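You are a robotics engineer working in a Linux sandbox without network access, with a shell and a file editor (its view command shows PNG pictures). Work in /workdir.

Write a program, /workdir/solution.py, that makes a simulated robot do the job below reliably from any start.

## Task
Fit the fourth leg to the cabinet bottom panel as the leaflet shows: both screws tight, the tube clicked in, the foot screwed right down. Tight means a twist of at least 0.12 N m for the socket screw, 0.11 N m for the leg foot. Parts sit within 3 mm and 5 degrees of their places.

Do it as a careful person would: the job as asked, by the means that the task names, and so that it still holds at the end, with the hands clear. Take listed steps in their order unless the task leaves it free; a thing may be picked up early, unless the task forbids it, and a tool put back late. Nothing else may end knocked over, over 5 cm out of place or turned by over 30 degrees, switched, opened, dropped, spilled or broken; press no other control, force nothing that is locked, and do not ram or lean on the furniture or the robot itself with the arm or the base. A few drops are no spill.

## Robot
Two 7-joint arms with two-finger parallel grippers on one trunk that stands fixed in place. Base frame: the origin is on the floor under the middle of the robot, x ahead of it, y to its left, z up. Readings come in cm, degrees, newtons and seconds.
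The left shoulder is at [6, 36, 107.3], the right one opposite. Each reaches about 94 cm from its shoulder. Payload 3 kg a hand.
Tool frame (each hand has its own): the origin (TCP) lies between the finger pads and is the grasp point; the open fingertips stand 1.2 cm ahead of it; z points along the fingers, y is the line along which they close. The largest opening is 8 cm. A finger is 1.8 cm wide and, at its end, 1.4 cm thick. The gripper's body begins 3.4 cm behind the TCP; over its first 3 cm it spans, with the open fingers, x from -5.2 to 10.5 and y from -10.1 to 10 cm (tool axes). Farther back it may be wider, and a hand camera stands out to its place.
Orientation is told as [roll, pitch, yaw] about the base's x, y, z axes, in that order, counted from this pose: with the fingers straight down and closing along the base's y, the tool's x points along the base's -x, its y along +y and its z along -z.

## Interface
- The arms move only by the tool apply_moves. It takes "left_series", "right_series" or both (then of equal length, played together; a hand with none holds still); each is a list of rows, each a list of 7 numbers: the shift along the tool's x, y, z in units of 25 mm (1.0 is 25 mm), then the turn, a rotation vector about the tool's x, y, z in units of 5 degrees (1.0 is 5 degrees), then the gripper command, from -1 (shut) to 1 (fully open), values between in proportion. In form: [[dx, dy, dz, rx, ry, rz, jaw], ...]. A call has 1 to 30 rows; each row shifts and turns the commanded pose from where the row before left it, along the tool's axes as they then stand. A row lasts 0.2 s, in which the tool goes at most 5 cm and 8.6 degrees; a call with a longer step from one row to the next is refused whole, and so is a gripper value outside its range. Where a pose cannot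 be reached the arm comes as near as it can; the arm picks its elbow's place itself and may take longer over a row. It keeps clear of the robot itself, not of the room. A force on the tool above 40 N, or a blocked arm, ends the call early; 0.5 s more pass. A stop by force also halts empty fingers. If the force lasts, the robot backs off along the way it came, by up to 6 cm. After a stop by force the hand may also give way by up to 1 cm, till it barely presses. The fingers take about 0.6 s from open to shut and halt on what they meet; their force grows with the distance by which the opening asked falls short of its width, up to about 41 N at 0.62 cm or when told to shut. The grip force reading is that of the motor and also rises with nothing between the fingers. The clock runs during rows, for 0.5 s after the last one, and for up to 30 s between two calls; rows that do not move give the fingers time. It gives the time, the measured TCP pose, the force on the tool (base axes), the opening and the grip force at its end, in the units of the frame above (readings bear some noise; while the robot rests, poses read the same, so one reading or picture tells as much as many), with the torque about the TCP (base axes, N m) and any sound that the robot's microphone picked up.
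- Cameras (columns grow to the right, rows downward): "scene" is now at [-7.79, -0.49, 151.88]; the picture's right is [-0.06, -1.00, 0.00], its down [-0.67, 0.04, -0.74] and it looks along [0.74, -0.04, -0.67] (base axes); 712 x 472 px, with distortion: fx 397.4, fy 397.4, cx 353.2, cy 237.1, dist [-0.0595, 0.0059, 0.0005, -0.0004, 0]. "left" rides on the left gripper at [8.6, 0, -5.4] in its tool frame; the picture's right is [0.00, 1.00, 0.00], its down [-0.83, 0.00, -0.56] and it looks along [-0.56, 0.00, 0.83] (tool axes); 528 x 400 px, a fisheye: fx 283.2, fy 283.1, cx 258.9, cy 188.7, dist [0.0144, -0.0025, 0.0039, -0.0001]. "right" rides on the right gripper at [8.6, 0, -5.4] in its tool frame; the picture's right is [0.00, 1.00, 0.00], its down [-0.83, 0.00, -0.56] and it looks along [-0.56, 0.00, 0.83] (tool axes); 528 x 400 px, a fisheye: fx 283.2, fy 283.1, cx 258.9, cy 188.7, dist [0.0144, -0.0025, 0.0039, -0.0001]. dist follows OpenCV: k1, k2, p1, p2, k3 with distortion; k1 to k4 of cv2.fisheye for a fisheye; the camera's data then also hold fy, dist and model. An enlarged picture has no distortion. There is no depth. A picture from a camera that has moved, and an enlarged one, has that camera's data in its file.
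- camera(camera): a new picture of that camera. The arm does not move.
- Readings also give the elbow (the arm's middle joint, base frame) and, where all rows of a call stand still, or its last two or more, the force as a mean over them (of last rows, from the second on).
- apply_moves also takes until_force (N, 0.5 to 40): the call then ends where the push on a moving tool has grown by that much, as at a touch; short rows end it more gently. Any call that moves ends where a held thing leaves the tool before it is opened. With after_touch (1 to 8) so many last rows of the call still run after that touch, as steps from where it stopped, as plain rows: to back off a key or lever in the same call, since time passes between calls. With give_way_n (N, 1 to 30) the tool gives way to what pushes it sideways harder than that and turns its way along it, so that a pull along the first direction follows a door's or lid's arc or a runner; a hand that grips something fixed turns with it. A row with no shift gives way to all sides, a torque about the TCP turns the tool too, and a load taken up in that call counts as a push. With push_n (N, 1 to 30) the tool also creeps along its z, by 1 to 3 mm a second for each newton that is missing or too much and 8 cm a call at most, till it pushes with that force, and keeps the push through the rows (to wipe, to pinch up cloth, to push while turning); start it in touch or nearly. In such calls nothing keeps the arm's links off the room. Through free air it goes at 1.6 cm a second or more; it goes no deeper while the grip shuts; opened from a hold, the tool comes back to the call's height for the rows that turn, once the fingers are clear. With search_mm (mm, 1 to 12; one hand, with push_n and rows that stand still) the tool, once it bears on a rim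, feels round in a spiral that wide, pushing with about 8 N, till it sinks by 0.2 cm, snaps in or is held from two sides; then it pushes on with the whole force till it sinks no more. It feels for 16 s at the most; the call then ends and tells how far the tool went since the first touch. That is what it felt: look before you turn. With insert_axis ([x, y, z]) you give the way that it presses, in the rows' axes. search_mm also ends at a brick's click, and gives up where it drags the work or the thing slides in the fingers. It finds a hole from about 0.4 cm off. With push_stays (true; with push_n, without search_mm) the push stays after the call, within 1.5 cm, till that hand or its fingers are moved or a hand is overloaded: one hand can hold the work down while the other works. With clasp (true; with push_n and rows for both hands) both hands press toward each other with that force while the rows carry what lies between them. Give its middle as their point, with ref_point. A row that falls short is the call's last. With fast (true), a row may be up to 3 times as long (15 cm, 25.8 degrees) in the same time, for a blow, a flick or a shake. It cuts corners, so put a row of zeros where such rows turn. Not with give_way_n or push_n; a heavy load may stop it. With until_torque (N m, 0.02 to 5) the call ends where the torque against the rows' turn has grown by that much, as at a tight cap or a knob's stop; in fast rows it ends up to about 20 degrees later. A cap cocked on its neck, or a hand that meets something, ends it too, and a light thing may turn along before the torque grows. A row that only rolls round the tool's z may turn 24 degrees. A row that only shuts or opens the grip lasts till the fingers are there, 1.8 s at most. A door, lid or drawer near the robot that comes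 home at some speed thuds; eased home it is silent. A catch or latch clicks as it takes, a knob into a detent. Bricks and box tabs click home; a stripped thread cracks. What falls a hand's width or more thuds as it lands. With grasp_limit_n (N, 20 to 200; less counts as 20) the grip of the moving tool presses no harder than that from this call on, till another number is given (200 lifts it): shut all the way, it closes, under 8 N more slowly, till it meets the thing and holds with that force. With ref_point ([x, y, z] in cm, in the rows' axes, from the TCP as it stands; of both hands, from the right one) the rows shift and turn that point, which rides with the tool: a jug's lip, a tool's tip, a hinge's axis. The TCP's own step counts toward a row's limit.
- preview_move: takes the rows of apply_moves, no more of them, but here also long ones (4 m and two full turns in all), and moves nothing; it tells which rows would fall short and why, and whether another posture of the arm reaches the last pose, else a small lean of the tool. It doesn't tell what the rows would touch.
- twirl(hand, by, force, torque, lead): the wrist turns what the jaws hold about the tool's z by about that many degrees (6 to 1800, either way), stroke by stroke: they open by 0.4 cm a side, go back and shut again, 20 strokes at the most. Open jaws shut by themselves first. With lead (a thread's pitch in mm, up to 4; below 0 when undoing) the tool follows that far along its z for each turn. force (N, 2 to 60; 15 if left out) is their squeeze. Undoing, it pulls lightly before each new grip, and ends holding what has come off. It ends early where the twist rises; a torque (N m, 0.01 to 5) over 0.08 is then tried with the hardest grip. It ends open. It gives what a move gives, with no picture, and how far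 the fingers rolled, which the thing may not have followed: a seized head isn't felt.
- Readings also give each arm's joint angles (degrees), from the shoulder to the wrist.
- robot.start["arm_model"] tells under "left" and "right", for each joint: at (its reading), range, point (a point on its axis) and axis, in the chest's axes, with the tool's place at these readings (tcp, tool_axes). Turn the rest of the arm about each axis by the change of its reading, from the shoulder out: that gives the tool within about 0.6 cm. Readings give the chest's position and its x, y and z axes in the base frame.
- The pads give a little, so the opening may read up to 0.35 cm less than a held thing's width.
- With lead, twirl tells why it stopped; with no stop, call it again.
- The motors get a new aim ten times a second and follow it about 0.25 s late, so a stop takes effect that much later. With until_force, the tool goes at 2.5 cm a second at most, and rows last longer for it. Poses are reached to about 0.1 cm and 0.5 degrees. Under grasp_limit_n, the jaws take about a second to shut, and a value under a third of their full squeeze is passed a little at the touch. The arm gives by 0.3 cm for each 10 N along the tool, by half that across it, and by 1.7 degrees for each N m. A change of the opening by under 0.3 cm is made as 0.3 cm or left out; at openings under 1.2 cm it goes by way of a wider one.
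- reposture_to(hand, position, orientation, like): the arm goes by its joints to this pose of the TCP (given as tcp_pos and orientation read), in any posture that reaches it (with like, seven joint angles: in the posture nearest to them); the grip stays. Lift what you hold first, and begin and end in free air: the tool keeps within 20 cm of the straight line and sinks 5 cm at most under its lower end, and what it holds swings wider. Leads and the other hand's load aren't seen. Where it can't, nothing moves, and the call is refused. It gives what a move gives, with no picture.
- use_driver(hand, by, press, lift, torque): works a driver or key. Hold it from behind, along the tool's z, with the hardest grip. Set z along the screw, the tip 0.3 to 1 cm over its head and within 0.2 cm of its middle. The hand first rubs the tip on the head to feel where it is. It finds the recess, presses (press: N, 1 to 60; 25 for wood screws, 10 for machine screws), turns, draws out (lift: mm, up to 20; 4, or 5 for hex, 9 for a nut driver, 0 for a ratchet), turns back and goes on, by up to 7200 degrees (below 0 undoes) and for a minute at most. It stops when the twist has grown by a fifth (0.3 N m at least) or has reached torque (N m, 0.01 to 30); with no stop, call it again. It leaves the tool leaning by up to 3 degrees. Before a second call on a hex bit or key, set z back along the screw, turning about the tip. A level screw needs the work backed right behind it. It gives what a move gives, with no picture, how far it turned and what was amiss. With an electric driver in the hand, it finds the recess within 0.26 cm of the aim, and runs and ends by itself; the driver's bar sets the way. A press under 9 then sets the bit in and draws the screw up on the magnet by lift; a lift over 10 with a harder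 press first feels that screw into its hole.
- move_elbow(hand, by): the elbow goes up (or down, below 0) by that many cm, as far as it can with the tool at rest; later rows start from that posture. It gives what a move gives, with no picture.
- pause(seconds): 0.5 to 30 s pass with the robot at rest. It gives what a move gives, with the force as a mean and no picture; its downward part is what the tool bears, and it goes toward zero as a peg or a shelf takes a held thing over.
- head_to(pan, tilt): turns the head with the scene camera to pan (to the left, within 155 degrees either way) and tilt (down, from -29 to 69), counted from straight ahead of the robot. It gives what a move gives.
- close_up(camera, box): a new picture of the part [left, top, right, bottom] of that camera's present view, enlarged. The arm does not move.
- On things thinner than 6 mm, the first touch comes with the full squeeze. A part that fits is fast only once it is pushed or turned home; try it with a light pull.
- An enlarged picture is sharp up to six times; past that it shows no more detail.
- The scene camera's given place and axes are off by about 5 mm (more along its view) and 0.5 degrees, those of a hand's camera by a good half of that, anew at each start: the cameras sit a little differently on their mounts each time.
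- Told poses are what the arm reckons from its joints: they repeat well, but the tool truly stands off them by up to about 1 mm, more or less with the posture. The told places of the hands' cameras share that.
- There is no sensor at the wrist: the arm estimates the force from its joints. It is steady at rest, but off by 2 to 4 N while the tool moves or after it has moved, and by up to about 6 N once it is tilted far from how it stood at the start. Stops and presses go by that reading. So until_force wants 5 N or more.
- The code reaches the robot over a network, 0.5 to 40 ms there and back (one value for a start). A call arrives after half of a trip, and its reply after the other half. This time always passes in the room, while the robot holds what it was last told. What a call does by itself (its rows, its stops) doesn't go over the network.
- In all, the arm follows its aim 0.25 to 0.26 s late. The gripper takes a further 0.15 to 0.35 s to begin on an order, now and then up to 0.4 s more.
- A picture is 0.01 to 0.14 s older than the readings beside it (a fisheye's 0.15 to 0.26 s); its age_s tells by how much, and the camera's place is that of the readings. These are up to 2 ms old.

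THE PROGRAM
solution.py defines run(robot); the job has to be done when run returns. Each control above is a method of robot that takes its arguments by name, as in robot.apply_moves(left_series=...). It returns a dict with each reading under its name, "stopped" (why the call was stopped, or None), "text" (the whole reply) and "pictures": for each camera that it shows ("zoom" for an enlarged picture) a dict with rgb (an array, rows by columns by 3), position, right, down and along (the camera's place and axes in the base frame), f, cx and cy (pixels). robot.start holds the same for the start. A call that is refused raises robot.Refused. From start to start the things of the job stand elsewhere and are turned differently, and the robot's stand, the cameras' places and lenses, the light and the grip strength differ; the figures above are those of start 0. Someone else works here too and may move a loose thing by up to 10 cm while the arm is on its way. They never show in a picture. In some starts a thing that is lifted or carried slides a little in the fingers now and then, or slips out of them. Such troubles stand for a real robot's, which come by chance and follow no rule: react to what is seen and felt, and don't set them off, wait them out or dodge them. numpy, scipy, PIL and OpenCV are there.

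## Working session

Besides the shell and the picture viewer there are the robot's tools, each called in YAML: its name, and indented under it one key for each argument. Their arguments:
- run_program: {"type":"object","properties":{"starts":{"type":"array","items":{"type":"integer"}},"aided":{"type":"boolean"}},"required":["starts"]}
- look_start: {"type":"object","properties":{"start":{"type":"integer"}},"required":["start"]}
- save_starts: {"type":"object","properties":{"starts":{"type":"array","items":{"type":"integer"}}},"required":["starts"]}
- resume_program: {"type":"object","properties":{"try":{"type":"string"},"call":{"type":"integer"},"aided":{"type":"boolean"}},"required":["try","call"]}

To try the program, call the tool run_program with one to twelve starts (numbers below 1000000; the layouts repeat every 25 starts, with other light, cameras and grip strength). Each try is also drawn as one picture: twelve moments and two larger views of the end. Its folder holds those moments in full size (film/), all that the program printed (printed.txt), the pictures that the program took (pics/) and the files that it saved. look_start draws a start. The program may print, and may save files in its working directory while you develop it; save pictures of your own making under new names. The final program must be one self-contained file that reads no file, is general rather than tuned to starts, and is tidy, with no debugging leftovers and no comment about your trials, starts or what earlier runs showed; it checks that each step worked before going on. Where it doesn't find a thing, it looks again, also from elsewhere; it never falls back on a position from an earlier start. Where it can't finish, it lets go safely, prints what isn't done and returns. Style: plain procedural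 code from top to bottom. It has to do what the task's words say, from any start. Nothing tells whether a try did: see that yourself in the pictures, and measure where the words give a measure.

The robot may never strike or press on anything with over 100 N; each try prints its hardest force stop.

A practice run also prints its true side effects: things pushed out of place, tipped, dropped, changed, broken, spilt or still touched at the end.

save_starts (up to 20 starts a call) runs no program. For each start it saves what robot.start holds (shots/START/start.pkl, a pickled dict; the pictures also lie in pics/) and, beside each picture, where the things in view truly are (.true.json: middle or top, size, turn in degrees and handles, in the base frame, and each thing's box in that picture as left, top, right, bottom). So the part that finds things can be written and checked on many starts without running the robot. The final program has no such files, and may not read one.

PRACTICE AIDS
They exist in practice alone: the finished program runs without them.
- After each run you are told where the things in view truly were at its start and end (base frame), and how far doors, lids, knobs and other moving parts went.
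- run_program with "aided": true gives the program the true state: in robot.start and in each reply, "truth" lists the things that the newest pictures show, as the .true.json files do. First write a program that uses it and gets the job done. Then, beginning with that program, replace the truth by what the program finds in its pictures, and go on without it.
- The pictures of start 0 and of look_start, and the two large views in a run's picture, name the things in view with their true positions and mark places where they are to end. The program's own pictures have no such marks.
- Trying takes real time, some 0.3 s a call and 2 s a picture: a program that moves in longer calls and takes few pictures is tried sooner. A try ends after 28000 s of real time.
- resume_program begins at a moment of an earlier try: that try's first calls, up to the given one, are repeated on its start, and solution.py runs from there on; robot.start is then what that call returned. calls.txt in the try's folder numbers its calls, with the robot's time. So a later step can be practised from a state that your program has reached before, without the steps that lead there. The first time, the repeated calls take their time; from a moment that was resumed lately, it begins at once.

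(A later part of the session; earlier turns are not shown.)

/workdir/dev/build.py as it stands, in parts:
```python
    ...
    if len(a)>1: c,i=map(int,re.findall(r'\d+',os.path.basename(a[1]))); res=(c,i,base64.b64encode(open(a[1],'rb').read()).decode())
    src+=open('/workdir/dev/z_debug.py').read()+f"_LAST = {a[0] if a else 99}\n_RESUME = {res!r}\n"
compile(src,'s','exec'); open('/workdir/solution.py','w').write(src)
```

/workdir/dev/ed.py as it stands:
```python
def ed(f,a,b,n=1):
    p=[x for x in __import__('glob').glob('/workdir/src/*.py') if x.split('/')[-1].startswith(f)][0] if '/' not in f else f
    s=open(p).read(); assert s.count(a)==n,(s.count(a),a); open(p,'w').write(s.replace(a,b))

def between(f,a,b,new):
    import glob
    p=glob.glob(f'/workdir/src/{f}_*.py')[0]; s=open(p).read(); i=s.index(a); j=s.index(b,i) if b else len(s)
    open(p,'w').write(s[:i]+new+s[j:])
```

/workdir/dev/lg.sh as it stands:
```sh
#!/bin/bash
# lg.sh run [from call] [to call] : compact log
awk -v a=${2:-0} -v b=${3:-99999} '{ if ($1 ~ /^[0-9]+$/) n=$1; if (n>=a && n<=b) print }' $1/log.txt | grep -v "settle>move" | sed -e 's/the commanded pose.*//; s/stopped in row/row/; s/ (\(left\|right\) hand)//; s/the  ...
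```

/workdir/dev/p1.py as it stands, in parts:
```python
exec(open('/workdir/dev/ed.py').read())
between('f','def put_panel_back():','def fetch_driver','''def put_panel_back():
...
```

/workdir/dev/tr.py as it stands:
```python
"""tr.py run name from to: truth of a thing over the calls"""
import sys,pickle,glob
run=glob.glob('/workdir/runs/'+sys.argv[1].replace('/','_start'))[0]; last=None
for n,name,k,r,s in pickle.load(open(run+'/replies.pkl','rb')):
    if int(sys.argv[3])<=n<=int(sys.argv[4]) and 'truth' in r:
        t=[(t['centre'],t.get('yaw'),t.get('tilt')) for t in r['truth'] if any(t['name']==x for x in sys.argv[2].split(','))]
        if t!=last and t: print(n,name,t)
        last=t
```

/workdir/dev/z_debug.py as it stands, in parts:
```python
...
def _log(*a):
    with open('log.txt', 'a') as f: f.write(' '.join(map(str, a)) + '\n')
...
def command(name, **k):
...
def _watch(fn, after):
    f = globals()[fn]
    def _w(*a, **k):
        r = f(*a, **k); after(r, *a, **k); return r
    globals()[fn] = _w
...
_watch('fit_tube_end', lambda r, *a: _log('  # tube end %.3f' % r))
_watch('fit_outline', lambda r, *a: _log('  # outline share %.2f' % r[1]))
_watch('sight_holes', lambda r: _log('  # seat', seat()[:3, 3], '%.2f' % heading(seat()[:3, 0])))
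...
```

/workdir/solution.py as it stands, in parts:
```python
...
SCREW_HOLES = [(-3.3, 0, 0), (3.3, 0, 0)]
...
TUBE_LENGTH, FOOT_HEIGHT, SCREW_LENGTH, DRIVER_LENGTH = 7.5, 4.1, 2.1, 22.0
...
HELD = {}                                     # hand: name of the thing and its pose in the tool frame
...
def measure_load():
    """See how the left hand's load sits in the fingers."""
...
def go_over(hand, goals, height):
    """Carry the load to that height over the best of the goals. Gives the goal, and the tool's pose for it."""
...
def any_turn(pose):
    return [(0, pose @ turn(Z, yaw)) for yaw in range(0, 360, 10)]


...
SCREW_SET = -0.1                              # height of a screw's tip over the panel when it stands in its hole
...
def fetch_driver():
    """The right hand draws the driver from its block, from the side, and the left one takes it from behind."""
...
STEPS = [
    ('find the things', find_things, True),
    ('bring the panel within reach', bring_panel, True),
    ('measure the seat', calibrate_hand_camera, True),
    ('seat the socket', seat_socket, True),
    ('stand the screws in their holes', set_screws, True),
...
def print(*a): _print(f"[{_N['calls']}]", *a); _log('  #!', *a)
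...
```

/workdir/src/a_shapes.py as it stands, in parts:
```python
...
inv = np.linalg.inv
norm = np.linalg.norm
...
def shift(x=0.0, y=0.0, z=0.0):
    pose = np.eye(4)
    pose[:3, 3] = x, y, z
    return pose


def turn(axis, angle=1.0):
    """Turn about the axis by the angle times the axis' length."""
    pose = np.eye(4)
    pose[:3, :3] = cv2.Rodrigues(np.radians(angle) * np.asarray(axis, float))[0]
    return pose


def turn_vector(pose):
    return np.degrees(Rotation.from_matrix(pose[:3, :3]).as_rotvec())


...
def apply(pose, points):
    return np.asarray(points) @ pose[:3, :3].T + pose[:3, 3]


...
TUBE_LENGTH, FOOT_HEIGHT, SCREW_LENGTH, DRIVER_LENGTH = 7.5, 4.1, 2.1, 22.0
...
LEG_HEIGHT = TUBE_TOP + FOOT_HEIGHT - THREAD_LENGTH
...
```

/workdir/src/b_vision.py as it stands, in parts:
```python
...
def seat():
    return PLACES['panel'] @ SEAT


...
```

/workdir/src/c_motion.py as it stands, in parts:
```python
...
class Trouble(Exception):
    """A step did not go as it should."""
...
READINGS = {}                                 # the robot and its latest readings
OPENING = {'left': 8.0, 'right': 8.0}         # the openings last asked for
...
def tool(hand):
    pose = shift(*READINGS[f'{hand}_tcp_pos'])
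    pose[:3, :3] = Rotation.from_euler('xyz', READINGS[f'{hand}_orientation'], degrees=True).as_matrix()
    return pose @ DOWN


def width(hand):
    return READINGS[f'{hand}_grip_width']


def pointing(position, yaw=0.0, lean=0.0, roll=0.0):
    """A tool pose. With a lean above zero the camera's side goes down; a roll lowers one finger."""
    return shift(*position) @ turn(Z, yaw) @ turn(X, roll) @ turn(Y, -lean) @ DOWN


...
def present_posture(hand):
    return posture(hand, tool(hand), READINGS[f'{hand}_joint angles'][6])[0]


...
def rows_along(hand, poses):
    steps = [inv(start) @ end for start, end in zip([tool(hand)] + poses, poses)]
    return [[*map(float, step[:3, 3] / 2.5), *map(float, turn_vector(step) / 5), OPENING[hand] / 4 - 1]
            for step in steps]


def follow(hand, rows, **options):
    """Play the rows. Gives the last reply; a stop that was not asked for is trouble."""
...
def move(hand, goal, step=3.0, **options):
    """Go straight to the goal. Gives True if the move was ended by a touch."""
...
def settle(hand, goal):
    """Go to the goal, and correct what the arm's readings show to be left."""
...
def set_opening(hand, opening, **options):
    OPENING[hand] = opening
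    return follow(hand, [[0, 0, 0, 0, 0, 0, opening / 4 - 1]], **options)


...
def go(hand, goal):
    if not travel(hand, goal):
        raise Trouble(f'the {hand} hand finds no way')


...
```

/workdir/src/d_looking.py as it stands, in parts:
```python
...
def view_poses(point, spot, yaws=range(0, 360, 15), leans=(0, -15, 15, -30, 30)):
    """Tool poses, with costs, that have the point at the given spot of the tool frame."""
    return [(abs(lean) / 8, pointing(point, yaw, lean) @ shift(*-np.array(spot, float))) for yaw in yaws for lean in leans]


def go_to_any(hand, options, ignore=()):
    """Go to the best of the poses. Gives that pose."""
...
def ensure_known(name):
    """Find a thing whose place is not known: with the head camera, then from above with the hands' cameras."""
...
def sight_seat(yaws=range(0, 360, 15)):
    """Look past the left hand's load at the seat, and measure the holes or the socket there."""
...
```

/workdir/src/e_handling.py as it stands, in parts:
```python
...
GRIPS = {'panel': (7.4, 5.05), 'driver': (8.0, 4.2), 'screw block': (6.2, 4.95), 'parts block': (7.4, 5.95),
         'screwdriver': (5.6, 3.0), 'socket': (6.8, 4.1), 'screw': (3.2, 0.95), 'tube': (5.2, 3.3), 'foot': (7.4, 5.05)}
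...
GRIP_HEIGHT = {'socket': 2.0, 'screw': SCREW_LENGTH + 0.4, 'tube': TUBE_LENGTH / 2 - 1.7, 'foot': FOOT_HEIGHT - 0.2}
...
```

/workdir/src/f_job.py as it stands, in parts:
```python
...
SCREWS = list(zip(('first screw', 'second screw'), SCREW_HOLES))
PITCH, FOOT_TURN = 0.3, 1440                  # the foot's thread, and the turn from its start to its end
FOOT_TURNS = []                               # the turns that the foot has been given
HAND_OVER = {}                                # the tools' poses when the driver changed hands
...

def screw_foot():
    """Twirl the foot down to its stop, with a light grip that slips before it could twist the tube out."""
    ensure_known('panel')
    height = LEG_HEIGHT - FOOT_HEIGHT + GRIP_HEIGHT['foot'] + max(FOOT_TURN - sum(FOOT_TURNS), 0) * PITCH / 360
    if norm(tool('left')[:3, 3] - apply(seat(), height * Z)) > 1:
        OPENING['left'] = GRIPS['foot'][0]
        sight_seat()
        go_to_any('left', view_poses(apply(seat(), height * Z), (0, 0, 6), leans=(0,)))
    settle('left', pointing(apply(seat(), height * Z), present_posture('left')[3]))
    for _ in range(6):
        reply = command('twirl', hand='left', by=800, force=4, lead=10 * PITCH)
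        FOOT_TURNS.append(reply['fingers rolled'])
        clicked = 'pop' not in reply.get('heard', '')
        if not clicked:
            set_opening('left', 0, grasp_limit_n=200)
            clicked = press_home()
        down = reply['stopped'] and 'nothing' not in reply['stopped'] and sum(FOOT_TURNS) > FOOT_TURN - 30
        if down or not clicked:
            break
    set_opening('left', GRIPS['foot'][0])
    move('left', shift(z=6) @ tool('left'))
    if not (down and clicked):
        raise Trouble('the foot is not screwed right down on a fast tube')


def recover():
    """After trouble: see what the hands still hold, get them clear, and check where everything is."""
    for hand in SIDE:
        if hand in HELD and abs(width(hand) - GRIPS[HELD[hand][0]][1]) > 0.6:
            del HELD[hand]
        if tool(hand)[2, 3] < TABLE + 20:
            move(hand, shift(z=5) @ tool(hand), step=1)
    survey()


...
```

```bash
cd /workdir && W=200 dev/lg.sh runs/031_start116 10 45 | grep -v "# seen"; python3 dev/tr.py 031/116 "cross screwdriver" 10 240; W=200 dev/lg.sh runs/031_start116 170 237 | grep -v "# seen"
```

```text
11 t12 align_head_camera>sight_holes>look close_up
 # seat [90.86 32.98 75.9 ] 99.70
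#STEP bring the panel within reach call 11
13 t20 park>go>travel L [ 40.09 55.06 104.05] [0 0 0] F[-1 -1 -1] w7.99 j[-19 -10 57 -21]
15 t24 lift>take>travel R [62.23 14.49 85.6 ] [ 0 0 86] F[0 1 1] w5.61 j[ 14 -13 58 -38]
17 t25 take>sight>look close_up
19 t26 lift>take>travel R [61.97 15.07 85.7 ] [ 0 0 88] F[-1 1 0] w5.61 j[ 14 -13 58 -40]
21 t30 take>grip>move R [61.96 15.07 75.68] [ 0 0 88] F[1 0 1] w5.61 j[ 13 -14 52 -39]
22 t31 take>grip>set_opening R [61.95 15.07 75.68] [ 0 0 88] F[1 0 1] w3.26 j[ 13 -14 52 -39]
23 t32 lift>take>move R [61.9 15.07 79.7 ] [ 0 0 88] F[ 1 0 -1] w0.0 j[ 13 -14 54 -39] |stopped: row 3: the held thing left the tool; 
 #! Trouble: the screwdriver slipped out of the right hand
24 t34 recover>move R [61.88 15.12 84.69] [ 0 0 88] F[1 1 0] w0.0 j[ 14 -13 57 -39]
26 t38 park>go>travel R [ 40.04 -55.08 104.1 ] [ 0 0 88] F[0 0 0] w0.0 j[ -15 -8 57 -111]
27 t38 recover>survey>look close_up
29 t47 lift>take>travel R [62.5 14.72 85.35] [ 0 0 86] F[1 0 1] w5.58 j[ 14 -14 59 -38]
31 t48 take>sight>look close_up
33 t49 lift>take>travel R [62.26 15.12 85.8 ] [ 0 0 88] F[ 0 -1 0] w5.58 j[ 14 -13 59 -40]
35 t52 take>grip>move R [62.25 15.17 75.68] [ 0 0 89] F[1 0 0] w5.58 j[ 13 -15 53 -40]
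36 t54 take>grip>set_opening R [62.28 15.16 75.63] [ 0 0 88] F[0 1 0] w3.26 j[ 13 -15 53 -40]
37 t55 lift>take>move R [62.24 15.15 79.6 ] [ 0 0 89] F[ 1 -1 -1] w3.26 j[ 14 -14 55 -40]
39 t58 set_down>go_over>travel R [ 72.74 -29.2 77.97] [ 0 0 41] F[0 0 0] w3.26 j[ 3 -3 37 -33]
40 t61 carry>set_down>move R [ 72.73 -29.06 75.6 ] [ 0 0 41] F[0 0 1] w3.26 j[ 3 -4 36 -33] |stopped: row 9: TOUCH; 
41 t62 set_down>release>set_opening R [ 72.73 -29.06 75.6 ] [ 0 0 41] F[1 0 1] w5.54 j[ 3 -4 36 -33]
42 t63 set_down>release>move R [ 72.65 -29.06 81.61] [ 0 0 41] F[ 1 1 -1] w5.54 j[ 3 -3 41 -33]
44 t66 park>go>travel R [ 40.21 -55.16 103.83] [ 0 0 41] F[0 0 0] w5.54 j[-10 -6 56 -66]
10 pause [([61.8, 9.4, 75.5], -91.0, 0)]
15 apply_moves [([61.8, 9.4, 75.5], -91.0, 0)]
22 apply_moves [([61.8, 9.4, 75.5], -92.0, 1)]
23 apply_moves [([62.2, 9.5, 75.5], -91.0, 0)]
29 apply_moves [([62.2, 9.5, 75.5], -91.0, 0)]
36 apply_moves [([62.2, 9.5, 75.5], -91.0, 2)]
37 apply_moves [([62.1, 9.5, 79.5], -91.0, 2)]
38 preview_move [([62.1, 9.5, 79.6], -91.0, 2)]
39 apply_moves [([68.5, -32.9, 77.9], -139.0, 3)]
40 apply_moves [([68.4, -32.8, 75.6], -139.0, 2)]
41 apply_moves [([68.5, -32.8, 75.5], -139.0, 0)]
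77 apply_moves [([68.5, -32.8, 75.5], -139.0, 0)]
94 apply_moves [([68.5, -32.8, 75.5], -139.0, 0)]
116 apply_moves [([68.5, -32.8, 75.5], -139.0, 0)]
138 apply_moves [([68.5, -32.8, 75.5], -139.0, 0)]
176 apply_moves [([68.5, -32.8, 75.5], -139.0, 0)]
183 apply_moves [([68.5, -32.8, 75.5], -139.0, 1)]
184 apply_moves [([68.4, -32.9, 79.6], -139.0, 1)]
186 apply_moves [([73.7, -22.3, 75.0], -141.0, 142)]
187 apply_moves [([73.9, -22.5, 74.8], -143.0, 157)]
193 apply_moves [([73.9, -22.5, 74.8], -143.0, 157)]
205 apply_moves [([73.9, -22.5, 74.8], -143.0, 157)]
212 apply_moves [([74.0, -22.4, 74.8], -143.0, 157)]
213 apply_moves [([74.0, -22.4, 78.9], -143.0, 157)]
215 apply_moves [([62.4, 8.9, 75.4], -100.0, 131)]
216 apply_moves [([62.3, 8.9, 75.0], -100.0, 137)]
222 apply_moves [([62.3, 8.9, 75.0], -100.0, 137)]
229 apply_moves [([62.3, 8.8, 75.0], -100.0, 136)]
230 apply_moves [([62.3, 8.8, 79.0], -100.0, 136)]
232 apply_moves [([61.4, 9.4, 77.0], -95.0, 137)]
233 apply_moves [([61.4, 9.5, 75.0], -95.0, 137)]
170 t206 drag>release>set_opening L [73.55 30.25 85.52] [ 0 0 -5] F[-1 0 -1] w7.41 j[ 37 -34 52 19]
171 t208 drag>release>move L [73.67 30.11 91.6 ] [ 0 0 -5] F[ 0 -1 0] w7.41 j[ 40 -29 57 16]
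173 t211 park>go>travel L [ 39.97 54.78 103.96] [ 0 0 -6] F[ 1 -2 -1] w7.41 j[ 30 17 58 -48]
174 t211 put_panel_back>survey>look close_up
#STEP put the screwdriver back call 174
176 t214 lift>take>travel R [ 72.8 -29.11 85.77] [ 0 0 40] F[0 0 1] w5.54 j[ 19 -16 46 -25]
178 t215 take>sight>look close_up
180 t216 lift>take>travel R [ 72.8 -29.11 85.69] [ 0 0 40] F[ 1 0 -1] w5.54 j[ 18 -16 46 -25]
182 t219 take>grip>move R [ 72.71 -29.07 75.66] [ 0 0 40] F[2 0 0] w5.54 j[ 16 -20 38 -22]
183 t220 take>grip>set_opening R [ 72.73 -29.06 75.66] [ 0 0 40] F[ 2 0 -1] w3.3 j[ 16 -20 38 -22]
184 t221 lift>take>move R [ 72.72 -29.14 79.67] [ 0 0 40] F[ 1 -1 -2] w3.3 j[ 18 -19 41 -23]
186 t224 set_down>go_over>travel R [66.57 -3.73 85.76] [ 0 0 68] F[ 2 0 -1] w0.0 j[ 26 -23 49 -26] |stopped: row 9: the held thing left the tool; 
 #! Trouble: the screwdriver slipped out of the right hand
187 t225 recover>move R [66.57 -3.72 90.73] [ 0 0 68] F[2 0 0] w0.0 j[ 27 -20 54 -28]
189 t229 park>go>travel R [ 39.99 -54.94 104.24] [ 0 0 68] F[1 0 0] w0.0 j[ 3 2 56 -98]
190 t229 recover>survey>look close_up
191 t229 ensure_known>survey>look close_up
193 t233 ensure_known>go_to_any>travel R [ 72.06 -8.01 101.69] [-1 0 0] F[2 0 0] w0.0 j[ 30 -19 70 33]
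195 t234 put_back>ensure_known>look close_up
197 t237 lift>take>travel R [ 78.27 -19.29 85.97] [ 0 0 33] F[ 1 -1 0] w5.58 j[ 30 -28 59 -7]
199 t238 take>sight>look close_up
 #! Trouble: no hand can move the screwdriver
200 t240 recover>move R [ 78.3 -19.28 90.91] [ 0 0 33] F[0 0 0] w5.58 j[ 31 -26 63 -8]
202 t243 park>go>travel R [ 39.87 -54.95 103.94] [ 0 0 33] F[ 2 -1 0] w5.58 j[ 20 11 56 -71]
203 t243 recover>survey>look close_up
205 t248 lift>take>travel R [ 75.38 -19.65 85.8 ] [ -8 -15 37] F[1 1 1] w5.58 j[ 24 -34 28 -1]
207 t248 take>sight>look close_up
209 t251 lift>take>travel R [ 76.17 -20.46 85.35] [ 0 -15 35] F[2 1 0] w5.58 j[ 31 -27 31 -9]
211 t255 take>grip>move R [ 78.3 -19.07 75.64] [ 0 -15 35] F[ 1 -1 0] w5.58 j[ 25 -29 27 -8]
212 t256 take>grip>set_opening R [ 78.32 -19.14 75.63] [ 0 -15 35] F[1 0 0] w3.3 j[ 25 -29 28 -9]
213 t258 lift>take>move R [ 78.31 -19.14 79.75] [ 0 -15 35] F[2 0 0] w3.3 j[ 28 -29 30 -8]
215 t261 set_down>go_over>travel R [61.95 15.22 78.8 ] [ 0 -14 88] F[1 0 4] w0.0 j[ 40 -36 42 -32] |stopped: row 14: the held thing left the tool; 
 #! Trouble: the screwdriver slipped out of the right hand
216 t263 recover>move R [62.04 15.17 83.74] [ 0 -14 88] F[ 2 0 -1] w0.0 j[ 42 -34 45 -32]
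218 t267 park>go>travel R [ 39.96 -55.13 103.67] [ 0 -1 88] F[2 0 0] w0.0 j[120 -45 73 -81]
219 t273 recover>survey>park reposture_to R [ 39.97 -55.2 103.68] [ 0 -1 88] F[2 0 1] w0.0 j[ -16 -7 56 -111]
220 t273 recover>survey>look close_up
222 t278 lift>take>travel R [63.7 14.1 85.43] [ 0 0 80] F[ 1 -1 -1] w5.58 j[ 13 -12 60 -34]
224 t278 take>sight>look close_up
226 t280 lift>take>travel R [63.25 14.49 85.76] [ 0 0 83] F[1 0 0] w5.58 j[ 14 -13 60 -36]
228 t282 take>grip>move R [63.3 14.41 75.71] [ 0 0 83] F[1 1 0] w5.58 j[ 12 -14 53 -35]
229 t284 take>grip>set_opening R [63.31 14.39 75.7 ] [ 0 0 82] F[1 0 0] w3.3 j[ 12 -14 54 -35]
230 t285 lift>take>move R [63.32 14.36 79.68] [ 0 0 83] F[ 2 1 -1] w3.3 j[ 13 -13 56 -36]
232 t286 set_down>go_over>travel R [61.91 15.03 77.68] [ 0 0 88] F[ 1 0 -1] w3.3 j[ 13 -15 52 -39]
233 t288 carry>set_down>move R [61.9 15.12 75.7 ] [ 0 0 88] F[1 0 0] w3.3 j[ 13 -15 52 -39] |stopped: row 8: TOUCH; 
234 t289 set_down>release>set_opening R [61.9 15.11 75.7 ] [ 0 0 88] F[1 0 0] w5.61 j[ 13 -15 52 -39]
235 t290 set_down>release>move R [61.86 15.1 81.67] [ 0 0 88] F[ 2 0 -1] w5.61 j[ 14 -14 56 -39]
237 t294 park>go>travel R [ 40. -55.11 103.79] [ 0 0 88] F[1 1 0] w5.61 j[ -14 -7 56 -112]
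 #! Not done: seat the socket; stand the screws in their holes; drive the screws; click the tube in; stand the foot on its thread; screw the foot down
```

```bash
cd /workdir && grep -l "slipped" runs/*/printed.txt | while read f; do echo $f; grep slipped $f; done; ls -d runs/*_start* | wc -l
```

```text
runs/024_start106/printed.txt
[65] Trouble: the screw block slipped out of the left hand
[111] Trouble: the screw slipped out of the left hand
runs/025_start106/printed.txt
[240] Trouble: the tube slipped out of the right hand
runs/028_start111/printed.txt
[64] Trouble: the screw block slipped out of the left hand
runs/031_start115/printed.txt
[80] Trouble: the socket slipped out of the left hand
runs/031_start116/printed.txt
[23] Trouble: the screwdriver slipped out of the right hand
[87] Trouble: the socket slipped out of the left hand
[186] Trouble: the screwdriver slipped out of the right hand
[215] Trouble: the screwdriver slipped out of the right hand
runs/031_start117/printed.txt
[330] Trouble: the foot slipped out of the right hand
82
```

```bash
cd /workdir && for d in $(ls -d runs/*_start* | awk -F_ '!s[$1]++'); do n=$(grep -c "use_driver" $d/calls.txt); [ $n -gt 0 ] && echo $d $n $(grep "use_driver" $d/calls.txt | cut -c1-120 | head -3); done; ls; ls dev
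```

```text
runs/012_start6 4 45 184.9 s use_driver 52 267.8 s use_driver 59 366.8 s use_driver
runs/015_start6 1 81 139.3 s use_driver
runs/025_start100 2 201 247.2 s use_driver 214 280.9 s use_driver
runs/026_start101 2 182 248.1 s use_driver 195 280.9 s use_driver
runs/027_start101 2 182 248.1 s use_driver 195 280.9 s use_driver
runs/028_start100 2 196 245.7 s use_driver 210 281.7 s use_driver
runs/029_start101 2 198 253.2 s use_driver 211 288.8 s use_driver
runs/030_start101 2 198 253.2 s use_driver 211 288.8 s use_driver
runs/031_start109 2 268 393.9 s use_driver 281 424.7 s use_driver
__pycache__
dev
my
pics
runs
shots
solution.py
src
start0
b.sh
build.py
data.py
e1.py
e10.py
e11.py
e12.py
e13.py
e14.py
e2.py
e3.py
e4.py
e5.py
e6.py
e7.py
e8.py
e9.py
ed.py
ik.py
lg.sh
lib.py
lib0.py
m1.py
mock.py
ortho.py
p1.py
plot.py
sheet.py
t1.py
t2.py
t3.py
t4.py
t5.py
t6.py
t7.py
t8.py
t9.py
tr.py
v1.py
v2.py
v2b.py
v3.py
worlds.pkl
x1.py
x2.py
z_debug.py
zs.py
```

```bash
cd /workdir && W=190 dev/lg.sh runs/031_start118 85 204 | grep -v "# seen" | grep -v "travel\|close_up"; python3 dev/tr.py 031/118 "socket screw" 85 272 | cut -c1-150
```

```text
88 t97 take>grip>move L [59.72 0.3 78.85] [ 0 0 -146] F[0 0 2] w3.23 j[ 21 -24 38 -98]
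89 t98 take>grip>set_opening L [59.75 0.31 78.71] [ 0 0 -146] F[0 0 2] w1.01 j[ 21 -24 38 -98]
90 t99 take_screw>take>move L [59.68 0.31 82.78] [ 0 0 -146] F[-1 0 0] w1.01 j[ 23 -22 41 -99]
 # outline share 0.81
 # seat [73.05 8.25 75.9 ] -99.68 socket err [0.05 0.05 0.05] tilt 0.0/0 yaw 0.3
 # outline share 0.98
 # load [-0.39 0.06 2.64] [ 0.11 -0.02 -0.99] screw err [-0.13 -0.29 -0.18] tilt 6.3/16 yaw -56.6
102 t109 set_screws>lower_into>move L [73.69 11.56 78.92] [ -1 6 -100] F[-2 1 2] w0.99 j[ 9 -17 50 -68] |stopped: row 7: TOUCH; 
103 t109 set_screws>lower_into>move L [73.6 11.63 79.41] [ -1 6 -100] F[-1 2 1] w0.99 j[ 9 -17 51 -69]
106 t112 set_screws>lower_into>move L [73.68 11.73 78.87] [ -1 6 -100] F[-1 0 1] w0.99 j[ 9 -17 51 -69] |stopped: row 6: TOUCH; 
107 t113 set_screws>lower_into>move L [73.69 11.72 79.31] [ -1 6 -100] F[-2 1 0] w0.99 j[ 9 -17 51 -69]
109 t116 set_screws>lower_into>move L [73.63 11.44 78.33] [ -1 6 -100] F[-1 0 2] w0.99 j[ 9 -17 50 -68] |stopped: row 10: TOUCH; 
110 t118 set_screws>release>set_opening L [73.61 11.49 78.34] [ -1 6 -100] F[-1 0 1] w1.88 j[ 9 -17 50 -69]
111 t120 set_screws>release>move L [73.59 10.83 84.39] [ -1 6 -100] F[-2 1 0] w1.88 j[ 10 -16 55 -69]
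 # screw screw err [-0.1 0.18 0.06] tilt 0.0/21 yaw -44.9
 # screw screw err [-0.09 0.19 0.05] tilt 0.0/21 yaw -44.0
123 t129 take>grip>move L [59.63 5.26 78.72] [ 0 0 -136] F[1 0 2] w3.19 j[ 18 -21 34 -92]
124 t131 take>grip>set_opening L [59.6 5.35 78.69] [ 0 0 -136] F[0 0 2] w1.01 j[ 18 -21 34 -92]
125 t132 take_screw>take>move L [59.64 5.3 82.64] [ 0 0 -136] F[-1 1 1] w1.01 j[ 20 -19 38 -93]
 # outline share 0.81
 # seat [73.11 8.24 75.9 ] -99.82 socket err [0.01 0.04 0.05] tilt 0.0/0 yaw 0.2
 # outline share 0.97
 # load [-0.05 0.02 2.36] [ 0.01 -0.01 -1. ] screw err [0.09 0.14 0.14] tilt 0.7/1 yaw -47.0
137 t142 set_screws>lower_into>move L [72.58 5.08 78.35] [ 0 0 -100] F[0 0 1] w1.01 j[ 12 -14 50 -68] |stopped: row 7: TOUCH; 
138 t143 set_screws>release>set_opening L [72.58 5.08 78.35] [ 0 0 -100] F[0 0 1] w1.9 j[ 12 -14 50 -68]
139 t144 set_screws>release>move L [72.53 5.04 84.37] [ 0 0 -100] F[-1 0 1] w1.9 j[ 13 -13 54 -68]
#STEP put the screw block back call 139
149 t157 take>grip>move R [59.77 2.55 76.31] [ 0 0 92] F[ 0 -2 2] w6.17 j[ 7 -9 36 -51]
150 t158 take>grip>set_opening R [59.77 2.54 76.31] [ 0 0 92] F[ 0 -2 2] w4.98 j[ 7 -9 36 -51]
151 t160 lift>take>move R [59.85 2.47 80.23] [ 0 0 92] F[ 0 -3 -1] w4.98 j[ 8 -8 39 -51]
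154 t164 carry>set_down>move R [74.68 -9.39 76.31] [ 0 0 91] F[ 0 -2 0] w4.98 j[ 5 -6 47 -66] |stopped: row 7: TOUCH; 
155 t165 set_down>release>set_opening R [74.69 -9.28 76.3 ] [ 0 0 91] F[-1 -1 0] w6.17 j[ 5 -6 47 -66]
156 t166 set_down>release>move R [74.67 -9.31 82.24] [ 0 0 91] F[ 0 -2 0] w6.17 j[ 6 -6 52 -66]
#STEP drive the screws call 156
168 t178 take>grip>move R [ 88.75 -19.13 89.19] [ 0 -62 1] F[3 1 1] w7.98 j[-26 13 -20 17]
169 t180 take>grip>set_opening R [ 88.75 -19.13 89.23] [ 0 -62 0] F[3 1 1] w4.2 j[-26 13 -20 17]
170 t182 fetch_driver>take>move R [ 88.77 -19.13 98.2 ] [ 0 -62 0] F[ 2 2 -1] w4.2 j[-27 12 -14 14]
178 t192 hand_over>grip>move L [ 69.79 10.52 108.09] [ 0 0 -145] F[0 1 0] w8.0 j[ 16 -8 73 -119]
179 t194 hand_over>grip>set_opening L [ 69.82 10.5 108.1 ] [ 0 0 -145] F[0 1 0] w4.2 j[ 16 -7 73 -119]
180 t195 hand_over>release>set_opening R [ 69.05 9.96 103.07] [ 0 -62 35] F[2 0 1] w8.0 j[ -7 -4 -22 8]
181 t196 hand_over>release>move R [ 64.01 6.46 106.32] [ 0 -62 35] F[2 0 1] w8.0 j[ -9 -3 -24 6]
184 t208 fetch_driver>hand_over>park reposture_to R [ 39.91 -54.88 104.05] [ 0 0 35] F[ 0 -3 0] w8.0 j[-27 -15 57 -52]
 # tip contrast 0.085 [array([ 0.09, 0.04, -0.09])]
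 # load [-0.18 -0.06 19.8 ] [ 0.01 0. -1. ] driver err [ 0.13 0.1 -4.49] tilt 0.7/1 yaw 89.9
 # outline share 0.85
 # seat [73.15 8.21 75.9 ] -99.80 socket err [0.05 0.01 0.05] tilt 0.0/0 yaw 0.2
 # tip contrast 0.084 [array([ 0.1 , 0.01, -0.06])]
 # load [-0.16 -0.1 19.8 ] [ 0.01 0. -1. ] driver err [ 0.19 0.2 -4.46] tilt 0.5/0 yaw -89.8
201 t297 drive_screws use_driver L [73.34 11.3 96.39] [ 0 1 -150] F[-1 -1 -1] w4.2 j[ 17 -12 61 -123] |stopped: the bit has found no recess
202 t298 drive_screws>move L [ 73.31 11.3 100.38] [ 0 1 -150] F[ 0 1 -3] w4.2 j[ 18 -11 65 -123]
 #! Trouble: the first screw was not driven home: the bit has found no recess
85 apply_moves [([59.7, 5.1, 77.2], 88.0, 22), ([59.9, 0.1, 77.2], 89.0, 21)]
89 apply_moves [([59.7, 5.1, 77.2], 88.0, 21), ([59.8, 0.3, 77.3], 90.0, 16)]
90 apply_moves [([59.7, 5.1, 77.2], 88.0, 21), ([59.8, 0.3, 81.3], 90.0, 16)]
92 apply_moves [([59.7, 5.1, 77.2], 88.0, 21), ([68.9, 5.7, 85.4], 87.0, 16)]
96 apply_moves [([59.7, 5.1, 77.2], 88.0, 21), ([80.7, 19.4, 79.0], 116.0, 16)]
97 pause [([59.7, 5.1, 77.2], 88.0, 21), ([80.6, 19.3, 79.0], 116.0, 16)]
100 apply_moves [([59.7, 5.1, 77.2], 88.0, 21), ([73.7, 11.9, 79.4], 136.0, 10)]
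101 apply_moves [([59.7, 5.1, 77.2], 88.0, 21), ([73.6, 11.8, 78.0], 136.0, 10)]
102 apply_moves [([59.7, 5.1, 77.2], 88.0, 21), ([73.7, 11.8, 77.5], 136.0, 9)]
103 apply_moves [([59.7, 5.1, 77.2], 88.0, 21), ([73.6, 11.9, 78.0], 136.0, 10)]
104 apply_moves [([59.7, 5.1, 77.2], 88.0, 21), ([73.6, 11.9, 77.8], 137.0, 10)]
105 apply_moves [([59.7, 5.1, 77.2], 88.0, 21), ([73.7, 12.0, 78.0], 136.0, 10)]
106 apply_moves [([59.7, 5.1, 77.2], 88.0, 21), ([73.7, 12.0, 77.5], 136.0, 10)]
107 apply_moves [([59.7, 5.1, 77.2], 88.0, 21), ([73.7, 12.0, 77.9], 136.0, 10)]
108 apply_moves [([59.7, 5.1, 77.2], 88.0, 21), ([73.6, 11.8, 78.0], 136.0, 10)]
109 apply_moves [([59.7, 5.1, 77.2], 88.0, 21), ([73.6, 11.7, 76.9], 136.0, 10)]
110 apply_moves [([59.7, 5.1, 77.2], 88.0, 21), ([73.6, 11.4, 75.7], 132.0, 0)]
124 apply_moves [([59.5, 5.2, 77.3], 92.0, 1), ([73.6, 11.4, 75.7], 132.0, 0)]
125 apply_moves [([59.5, 5.2, 81.2], 92.0, 1), ([73.6, 11.4, 75.7], 132.0, 0)]
127 apply_moves [([69.3, 4.6, 85.5], 92.0, 1), ([73.6, 11.4, 75.7], 132.0, 0)]
131 apply_moves [([80.5, 19.2, 79.0], 107.0, 1), ([73.6, 11.4, 75.7], 132.0, 0)]
132 pause [([80.5, 19.2, 78.9], 107.0, 1), ([73.6, 11.4, 75.7], 132.0, 0)]
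135 apply_moves [([72.5, 4.8, 79.1], 127.0, 2), ([73.6, 11.4, 75.7], 132.0, 0)]
136 apply_moves [([72.5, 4.8, 77.7], 127.0, 2), ([73.6, 11.4, 75.7], 132.0, 0)]
137 apply_moves [([72.5, 4.9, 76.9], 128.0, 0), ([73.6, 11.4, 75.7], 132.0, 0)]
201 use_driver [([72.5, 4.9, 76.9], 128.0, 0), ([73.6, 11.4, 75.8], 160.0, 5)]
202 apply_moves [([72.5, 4.9, 76.9], 128.0, 0), ([73.6, 11.4, 75.7], 161.0, 0)]
217 use_driver [([72.5, 4.9, 76.9], 128.0, 0), ([73.6, 11.4, 75.7], -19.0, 0)]
218 apply_moves [([72.5, 4.9, 76.9], 128.0, 0), ([73.7, 11.4, 75.7], -19.0, 0)]
234 use_driver [([72.5, 4.9, 76.9], 128.0, 0), ([73.6, 11.4, 75.8], 62.0, 1)]
235 apply_moves [([72.5, 4.9, 76.9], 128.0, 0), ([73.6, 11.4, 75.7], 62.0, 0)]
251 use_driver [([72.5, 4.9, 76.9], 128.0, 0), ([73.7, 11.5, 75.7], 89.0, 0)]
269 use_driver [([72.5, 4.9, 76.9], 128.0, 0), ([73.6, 11.4, 75.7], -154.0, 0)]
```

```bash
cd /workdir && grep -n "use_driver" runs/012_start6/solution.py runs/015_start6/solution.py dev/e*.py dev/x*.py | cut -c1-220; cut -c1-260 runs/012_start6/printed.txt | tail -40; for r in 013 014 015; do ls -d runs/${r}_*; done
```

```text
runs/012_start6/solution.py:110:        r=note(robot.use_driver(hand='left',by=360,press=5,lift=20)); full(r); show('left')
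runs/012_start6/solution.py:114:        r=note(robot.use_driver(hand='left',by=3600,press=20,lift=15)); full(r); show('left')
runs/015_start6/solution.py:130:    r=note(robot.use_driver(hand='left',by=3600,press=15,lift=4)); full(r); show('left')
dev/e10.py:24:    r=note(robot.use_driver(hand='left',by=3600,press=15,lift=4)); full(r); show('left')
dev/e7.py:11:        r=note(robot.use_driver(hand='left',by=360,press=5,lift=20)); full(r); show('left')
dev/e7.py:15:        r=note(robot.use_driver(hand='left',by=3600,press=20,lift=15)); full(r); show('left')
[1.82163921e-01 8.68614438e-03 1.98494695e+01]
 left [61.52, 5.41, 98.85] [0.1, 0.0, -60.1] F [0.1, -1.5, -0.2] M [-0.14, -0.18, -0.04] w 4.42 44.8 q [15.4, 19.8, 14.8, 105.1, -6.1, 55.8, -27.3]
[61.5  5.6 79. ]
STOPPED nothing hangs on the bit
{'stopped': 'nothing hangs on the bit', 'time_s': 184.9, 'turned': 0.0}
 left [61.57, 5.32, 101.85] [-0.1, -0.4, -104.2] F [0.3, -0.5, -3.3] M [0.01, -0.01, -0.06] w 4.4 44.1 q [9.3, 18.7, 21.7, 102.9, -7.4, 59.8, -70.6]
    socket screw [61.5, 5.6, 77.3] -109.0 8 [76.1, 78.4]
    socket screw [60.3, 0.8, 77.2] 78.0 0 [76.2, 78.3]
[61.6  5.4 82. ]
 left [73.5, 19.44, 98.73] [-0.2, 0.3, -60.0] F [-0.1, 0.7, -2.1] M [-0.18, -0.09, -0.11] w 4.4 43.7 q [4.9, 30.8, 11.0, 87.8, -6.4, 62.3, -42.6]
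    socket screw [61.5, 5.6, 77.3] -109.0 8 [76.1, 78.4]
    socket screw [60.3, 0.8, 77.2] 78.0 0 [76.2, 78.3]
[73.2 19.7 78.9]
STOPPED the bit has found no recess
{'stopped': 'the bit has found no recess', 'time_s': 267.8, 'turned': 0.0}
 left [73.34, 19.33, 94.25] [0.3, -0.2, -60.0] F [-0.1, -0.6, -4.4] M [-0.1, -0.11, -0.14] w 4.38 42.5 q [5.0, 33.0, 10.8, 91.3, -7.1, 56.0, -42.0]
    socket screw [61.5, 5.6, 77.3] -109.0 8 [76.1, 78.4]
    socket screw [60.3, 0.8, 77.2] 78.0 0 [76.2, 78.3]
    leg socket [73.1, 16.3, 76.7] -92.0 0 [75.0, 78.5]
 left [60.37, 0.7, 98.82] [0.0, 0.0, -60.1] F [0.7, 0.6, -2.0] M [-0.21, -0.04, -0.01] w 4.3 39.0 q [17.7, 22.6, 17.2, 101.3, -7.8, 57.2, -22.1]
[57.4  3.  79.3]
STOPPED the bit has found no recess
{'stopped': 'the bit has found no recess', 'time_s': 366.8, 'turned': 0.0}
 left [57.86, 2.66, 93.92] [4.1, -8.9, -126.5] F [-0.6, -0.6, -2.6] M [-0.05, -0.13, -0.11] w 4.25 37.8 q [-0.1, 22.4, 32.8, 114.5, -3.9, 43.2, -93.1]
    socket screw [61.9, 5.5, 77.2] -106.0 0 [76.2, 78.3]
    socket screw [61.0, 0.6, 77.2] 81.0 0 [76.2, 78.3]
[58.4  2.8 74.1]
 left [73.19, 12.8, 98.67] [-0.1, 0.1, -59.9] F [0.0, 0.3, -2.7] M [-0.28, -0.27, -0.03] w 4.25 37.4 q [7.0, 34.3, 15.6, 83.0, -9.6, 64.2, -35.6]
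    socket screw [61.9, 5.5, 77.2] -106.0 0 [76.2, 78.3]
    socket screw [61.0, 0.6, 77.2] 81.0 0 [76.2, 78.3]
[70.5 15.4 79.2]
STOPPED the bit has found no recess
{'stopped': 'the bit has found no recess', 'time_s': 448.9, 'turned': 0.0}
 left [70.71, 14.8, 96.01] [2.6, -9.3, -60.2] F [0.4, -0.7, -2.2] M [0.04, 0.05, -0.09] w 4.22 36.9 q [1.3, 26.4, 17.9, 102.7, -4.9, 43.5, -39.8]
    socket screw [61.9, 5.5, 77.2] -106.0 0 [76.2, 78.3]
    socket screw [61.0, 0.6, 77.2] 81.0 0 [76.2, 78.3]
    leg socket [66.3, 16.9, 77.6] -106.0 0 [75.9, 79.4]
runs/013_start6
runs/014_start6
runs/015_start6
```

```bash
cd /workdir && grep -n "until_torque" dev/*.py runs/0{16,17,18,19,20,21,22,23,24,25,26,27,29,30}_*/solution.py 2>/dev/null | cut -c1-230 | head -20; for r in $(grep -l until_torque runs/*/solution.py); do d=$(dirname $r); echo == $d; grep -i "torque\|twist" $d/printed.txt $d/log.txt 2>/dev/null | cut -c1-200 | head -12; done
```

```text
dev/x1.py:16:        if i<2: mv(roll(150,-1),'rolled',until_torque=0.12); mv([[0]*6+[op]])
dev/x1.py:17:    mv(roll(60,-1),'60',until_torque=0.12)
dev/x1.py:18:    r=mv(roll(60,-1,2),'slow',until_torque=0.12)
runs/026_start101/solution.py:16:        if i<2: mv(roll(150,-1),'rolled',until_torque=0.12); mv([[0]*6+[op]])
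runs/026_start101/solution.py:17:    mv(roll(60,-1),'60',until_torque=0.12)
runs/026_start101/solution.py:18:    r=mv(roll(60,-1,2),'slow',until_torque=0.12)
== runs/026_start101
runs/026_start101/printed.txt:rolled [70.55, 5.5, 86.35] 129.2 F [0.4, -1.6, 0.2] M 0.19 w 5.12  stopped in row 8 (left hand): the torque grew by the amount asked; the [([70.6, 5.5, 84.4], 150.0), ([7
runs/026_start101/printed.txt:slow [70.52, 5.45, 86.16] -159.9 F [0.5, -1.1, 0.9] M 0.09 w 5.09  stopped in row 11 (left hand): the torque grew by the amount asked; th [([70.5, 5.5, 84.2], -79.0), ([7
```

```bash
cd /workdir && cat dev/ed.py && python3 - <<'EOF'
exec(open('/workdir/dev/ed.py').read())
between('f', 'def screw_foot():', 'def recover():', '''def come_to_foot():
    """Bring the open fingers about the foot, with the tool on the leg's axis. Gives the tool's pose."""
    height = LEG_HEIGHT - FOOT_HEIGHT + GRIP_HEIGHT['foot'] + max(FOOT_TURN - sum(FOOT_TURNS), 0) * PITCH / 360
    if norm(tool('left')[:3, 3] - apply(seat(), height * Z)) > 1:
        OPENING['left'] = GRIPS['foot'][0]
        sight_seat()
        go_to_any('left', view_poses(apply(seat(), height * Z), (0, 0, 6), leans=(0,)))
    unwind = np.clip(-90 - READINGS['left_joint angles'][6], 0, 90)
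    pose = pointing(apply(seat(), height * Z), present_posture('left')[3] + unwind)
    settle('left', pose)
    return pose


def twist_foot(pose, angle):
    """Turn the foot slowly by a small angle and let go. Gives the twist that the wrist lost in letting go."""
    move('left', pose @ turn(Z, -angle))
    set_opening('left', 0, grasp_limit_n=20)
    if abs(width('left') - GRIPS['foot'][1]) > 0.45:
        raise Trouble('the left hand did not get hold of the foot')
    gripped = tool('left')
    poses = [pose @ turn(Z, -rest) for rest in np.linspace(angle, 0, 11)[1:]]
    held = follow('left', rows_along('left', poses + [pose] * 2), until_torque=0.35)['left_moment'][2]
    FOOT_TURNS.append(turn_vector(inv(gripped) @ tool('left'))[2])
    return held - set_opening('left', 5.9)['left_moment'][2]


def screw_foot():
    """Twirl the foot most of the way. Then go on in small steps, as a knock at the end would twist the tube out."""
    ensure_known('panel')
    come_to_foot()
    for _ in range(4):
        if (rest := FOOT_TURN - 55 - sum(FOOT_TURNS)) > 10:
            reply = command('twirl', hand='left', by=min(rest, 800), force=20, lead=10 * PITCH)
            FOOT_TURNS.append(reply['fingers rolled'])
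    set_opening('left', 5.9)
    pose = come_to_foot()
    twists, tight = [0.0], False
    while len(twists) < 40 and not tight:
        twists.append(twist_foot(pose, np.clip(abs(FOOT_TURN - sum(FOOT_TURNS)) / 2, 2.5, 14)))
        # The readings scatter, so those before the thread's end have to be the higher to count.
        tight = np.mean(twists[-2:]) > FOOT_TWIST + 0.012 * np.clip(FOOT_TURN - 3 - sum(FOOT_TURNS), 0, 15)
    set_opening('left', GRIPS['foot'][0])
    move('left', shift(z=6) @ pose)
    if not tight or sum(FOOT_TURNS) < FOOT_TURN - 120:
        raise Trouble('the foot is not screwed right down')


''')
ed('f', "PITCH, FOOT_TURN = 0.3, 1440                  # the foot's thread, and the turn from its start to its end\n",
 "PITCH, FOOT_TURN = 0.3, 1437                  # the foot's thread, and the turn from its start to its end\nFOOT_TWIST = 0.14                             # in N m, with a margin over what is asked\n")
s=open('/workdir/dev/z_debug.py').read()
s=s.replace("_watch('fit_outline'", "_watch('twist_foot', lambda r, p, a: _log('  # twist %.1f %.3f %.1f' % (a, r, sum(FOOT_TURNS))))\n_watch('fit_outline'")
open('/workdir/dev/z_debug.py','w').write(s)
EOF
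grep -n "def recover" src/f_job.py; ls runs/031_start118/state*; ls runs/031_start112/state*; cat dev/build.py
```

```text
def ed(f,a,b,n=1):
    p=[x for x in __import__('glob').glob('/workdir/src/*.py') if x.split('/')[-1].startswith(f)][0] if '/' not in f else f
    s=open(p).read(); assert s.count(a)==n,(s.count(a),a); open(p,'w').write(s.replace(a,b))

def between(f,a,b,new):
    import glob
    p=glob.glob(f'/workdir/src/{f}_*.py')[0]; s=open(p).read(); i=s.index(a); j=s.index(b,i) if b else len(s)
    open(p,'w').write(s[:i]+new+s[j:])
321:def recover():
runs/031_start118/state_11_1.pkl
runs/031_start118/state_11_2.pkl
runs/031_start118/state_139_5.pkl
runs/031_start118/state_156_6.pkl
runs/031_start118/state_270_7.pkl
runs/031_start118/state_27_3.pkl
runs/031_start118/state_297_11.pkl
runs/031_start118/state_297_12.pkl
runs/031_start118/state_297_13.pkl
runs/031_start118/state_2_0.pkl
runs/031_start118/state_55_4.pkl
runs/031_start112/state_11_1.pkl
runs/031_start112/state_11_2.pkl
runs/031_start112/state_124_5.pkl
runs/031_start112/state_141_6.pkl
runs/031_start112/state_201_7.pkl
runs/031_start112/state_230_8.pkl
runs/031_start112/state_273_9.pkl
runs/031_start112/state_27_3.pkl
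runs/031_start112/state_2_0.pkl
runs/031_start112/state_317_10.pkl
runs/031_start112/state_404_11.pkl
runs/031_start112/state_404_12.pkl
runs/031_start112/state_404_13.pkl
runs/031_start112/state_53_4.pkl
"""build.py [last step count] [state pickle]  -> solution.py with harness;  build.py final -> clean"""
import sys,glob,base64,re,os
src=''.join(open(f).read() for f in sorted(glob.glob('/workdir/src/[a-f]_*.py')))
a=sys.argv[1:]
if a!=['final']:
    res=None
    if len(a)>1: c,i=map(int,re.findall(r'\d+',os.path.basename(a[1]))); res=(c,i,base64.b64encode(open(a[1],'rb').read()).decode())
    src+=open('/workdir/dev/z_debug.py').read()+f"_LAST = {a[0] if a else 99}\n_RESUME = {res!r}\n"
compile(src,'s','exec'); open('/workdir/solution.py','w').write(src)
```

```bash
cd /workdir && python3 dev/build.py 7 runs/031_start118/state_156_6.pkl && cat >> solution.py <<'EOF'
def _scr(tag, r=None):
    r = r or {}
    t = command('pause', seconds=0.5).get('truth', [])
    print(tag, {k: v for k, v in r.items() if k in ('stopped', 'turned', 'heard', 'time_s')}, 'tip', (tool('left') @ HELD['left'][1])[:3, 3], [(x['centre'], x.get('tilt')) for x in t if x['name'] == 'socket screw'])
def _exp():
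    fetch_driver()
    sight_seat(); measure_load()
    hole = SCREW_HOLES[0]
    head = seat() @ shift(*hole) @ shift(z=SCREW_SET + SCREW_LENGTH - 1.2)
    _, pose = go_over('left', any_turn(shift(z=0.55) @ head), 2)
    settle('left', pose); _scr('over')
    r = command('use_driver', hand='left', by=360, press=5, lift=20); _scr('magnet', r); print(r['text'][:400])
    if r['stopped'] and 'nothing' in r['stopped']:
        settle('left', pose)
        r = command('use_driver', hand='left', by=30, press=8, lift=15); _scr('magnet2', r)
    command('camera', camera='left')
    settle('left', shift(z=1.2 + 0.3) @ pose); _scr('over2')
    r = command('use_driver', hand='left', by=3600, press=15, lift=15); _scr('drive', r); print(r['text'][:400])
    move('left', shift(z=4) @ tool('left'), step=1); _scr('end')
STEPS[6] = (STEPS[6][0], _exp, True)
EOF
```

```text
(no output)
```

resume_program:
  try: "031_start118"
  call: 156
  aided: true

```text
start 118: the program ran to its end; ended at 525 s after 59 calls; force stops 0; side effects: lg rack power is still touched; picture: runs/032_start118/film.png
truly, at the start (base frame, cm): cabinet bottom panel middle [84.0, 18.5, 80.1], turned -100.0 degrees; leg socket middle [62.2, -9.7, 77.8], turned -80.0 degrees; socket screw middle [74.6, -6.6, 77.2], turned 91.0 degrees; socket screw middle [74.7, -11.6, 77.2], turned 91.0 degrees; leg tube middle [72.5, -26.3, 75.7], turned -129.0 degrees; leg foot middle [66.2, -29.1, 76.0], turned 83.0 degrees; cross screwdriver middle [60.3, 20.6, 75.5], turned -87.0 degrees; leg parts block middle [63.2, -15.6, 75.5], turned -80.0 degrees; screw block middle [74.6, -9.1, 75.5], turned -89.0 degrees; electric cross screwdriver middle [89.4, -19.0, 89.9], turned -90.0 degrees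; way bar (green end pushed in: it drives in; red: o middle [88.9, -19.0, 84.8], slid to 0.5 (shut -0.5, open 0.5)
truly, at the end (base frame, cm): cabinet bottom panel middle [84.0, 18.5, 80.1], turned -100.0 degrees; leg socket middle [73.0, 8.2, 76.7], turned 80.0 degrees; socket screw middle [72.5, 4.9, 76.9], turned 128.0 degrees; socket screw middle [73.6, 11.4, 75.7], turned -141.0 degrees; leg tube middle [72.5, -26.3, 75.7], turned -129.0 degrees; leg foot middle [66.2, -29.1, 76.0], turned 83.0 degrees; electric cross screwdriver middle [39.9, 54.6, 99.5], turned -20.0 degrees; way bar (green end pushed in: it drives in; red: o middle [39.8, 54.3, 94.5], slid to 0.5 (shut -0.5, open 0.5); electric cross screwdriver shaft middle [40.0, 54.9, 89.2], turned to -13224.1 degrees (shut 0.0, open 360.0)
truly, parts that move: way bar (green end pushed in: it drives in; red: o slides from -5 (shut) to 5 (open) mm: 5 at the start, 5 to 5 on the way, 5 at the end; electric cross screwdriver shaft turns from 0 (shut) to 360 (open) degrees: 0 at the start, -13224.1 to 0 on the way, -13224.1 at the end
[199] over {} tip [73.78 11.5  77.24] [([72.5, 4.9, 76.9], 0), ([73.6, 11.4, 75.7], 0)]
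[201] magnet {'stopped': 'nothing hangs on the bit', 'time_s': 320.7, 'turned': 0.0} tip [73.78 11.54 80.44] [([72.5, 4.9, 76.9], 0), ([73.7, 11.5, 75.7], 0)]
[201] time_s: 320.7
left_tcp_pos: [73.51, 11.65, 100.23]
left_orientation: [0.9, 0.7, -149.9]
left_force: [-0.5, 0.4, -1.4]
left_mean force: [-0.61, 0.43, -1.43]
left_moment: [-0.11, -0.02, -0.17]
left_grip_width: 4.2
left_grip_force: 24.5
left_joint angles: [6.2, 34.4, 17.9, 81.3, -11.1, 64.8, -124.2]
left_elbow: [29.89, 30.8, 128.88]
right_tcp_pos: [39.95, -54.99, 104.3]
right_orientation: [0.2, 0.0, 
[204] magnet2 {'stopped': 'nothing hangs on the bit', 'time_s': 415.0, 'turned': 0.0} tip [73.8  11.44 80.1 ] [([72.5, 4.9, 76.9], 0), ([73.6, 11.4, 75.7], 0)]
[209] over2 {} tip [73.63 11.44 78.75] [([72.5, 4.9, 76.9], 0), ([73.6, 11.4, 75.7], 0)]
[211] drive {'stopped': 'it turns freely and follows no thread', 'time_s': 518.2, 'turned': 0.0} tip [73.7  11.49 76.53] [([72.5, 4.9, 76.9], 0), ([73.6, 11.4, 75.7], 0)]
[211] time_s: 518.2
left_tcp_pos: [73.4, 11.5, 96.33]
left_orientation: [0.7, 0.9, -149.6]
left_force: [-0.8, 1.4, -1.9]
left_moment: [-0.1, -0.2, -0.06]
left_grip_width: 4.2
left_grip_force: 24.7
left_joint angles: [4.6, 36.9, 20.0, 83.7, -13.9, 60.7, -122.1]
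left_elbow: [30.81, 31.2, 127.88]
right_tcp_pos: [39.95, -55.0, 104.29]
right_orientation: [0.2, 0.0, 35.2]
right_force: [0.0, -3.7, 0.4]
right_m
[213] end {} tip [73.7  11.51 80.46] [([72.5, 4.9, 76.9], 0), ([73.6, 11.4, 75.7], 0)]
[215] The leg is fitted.
```

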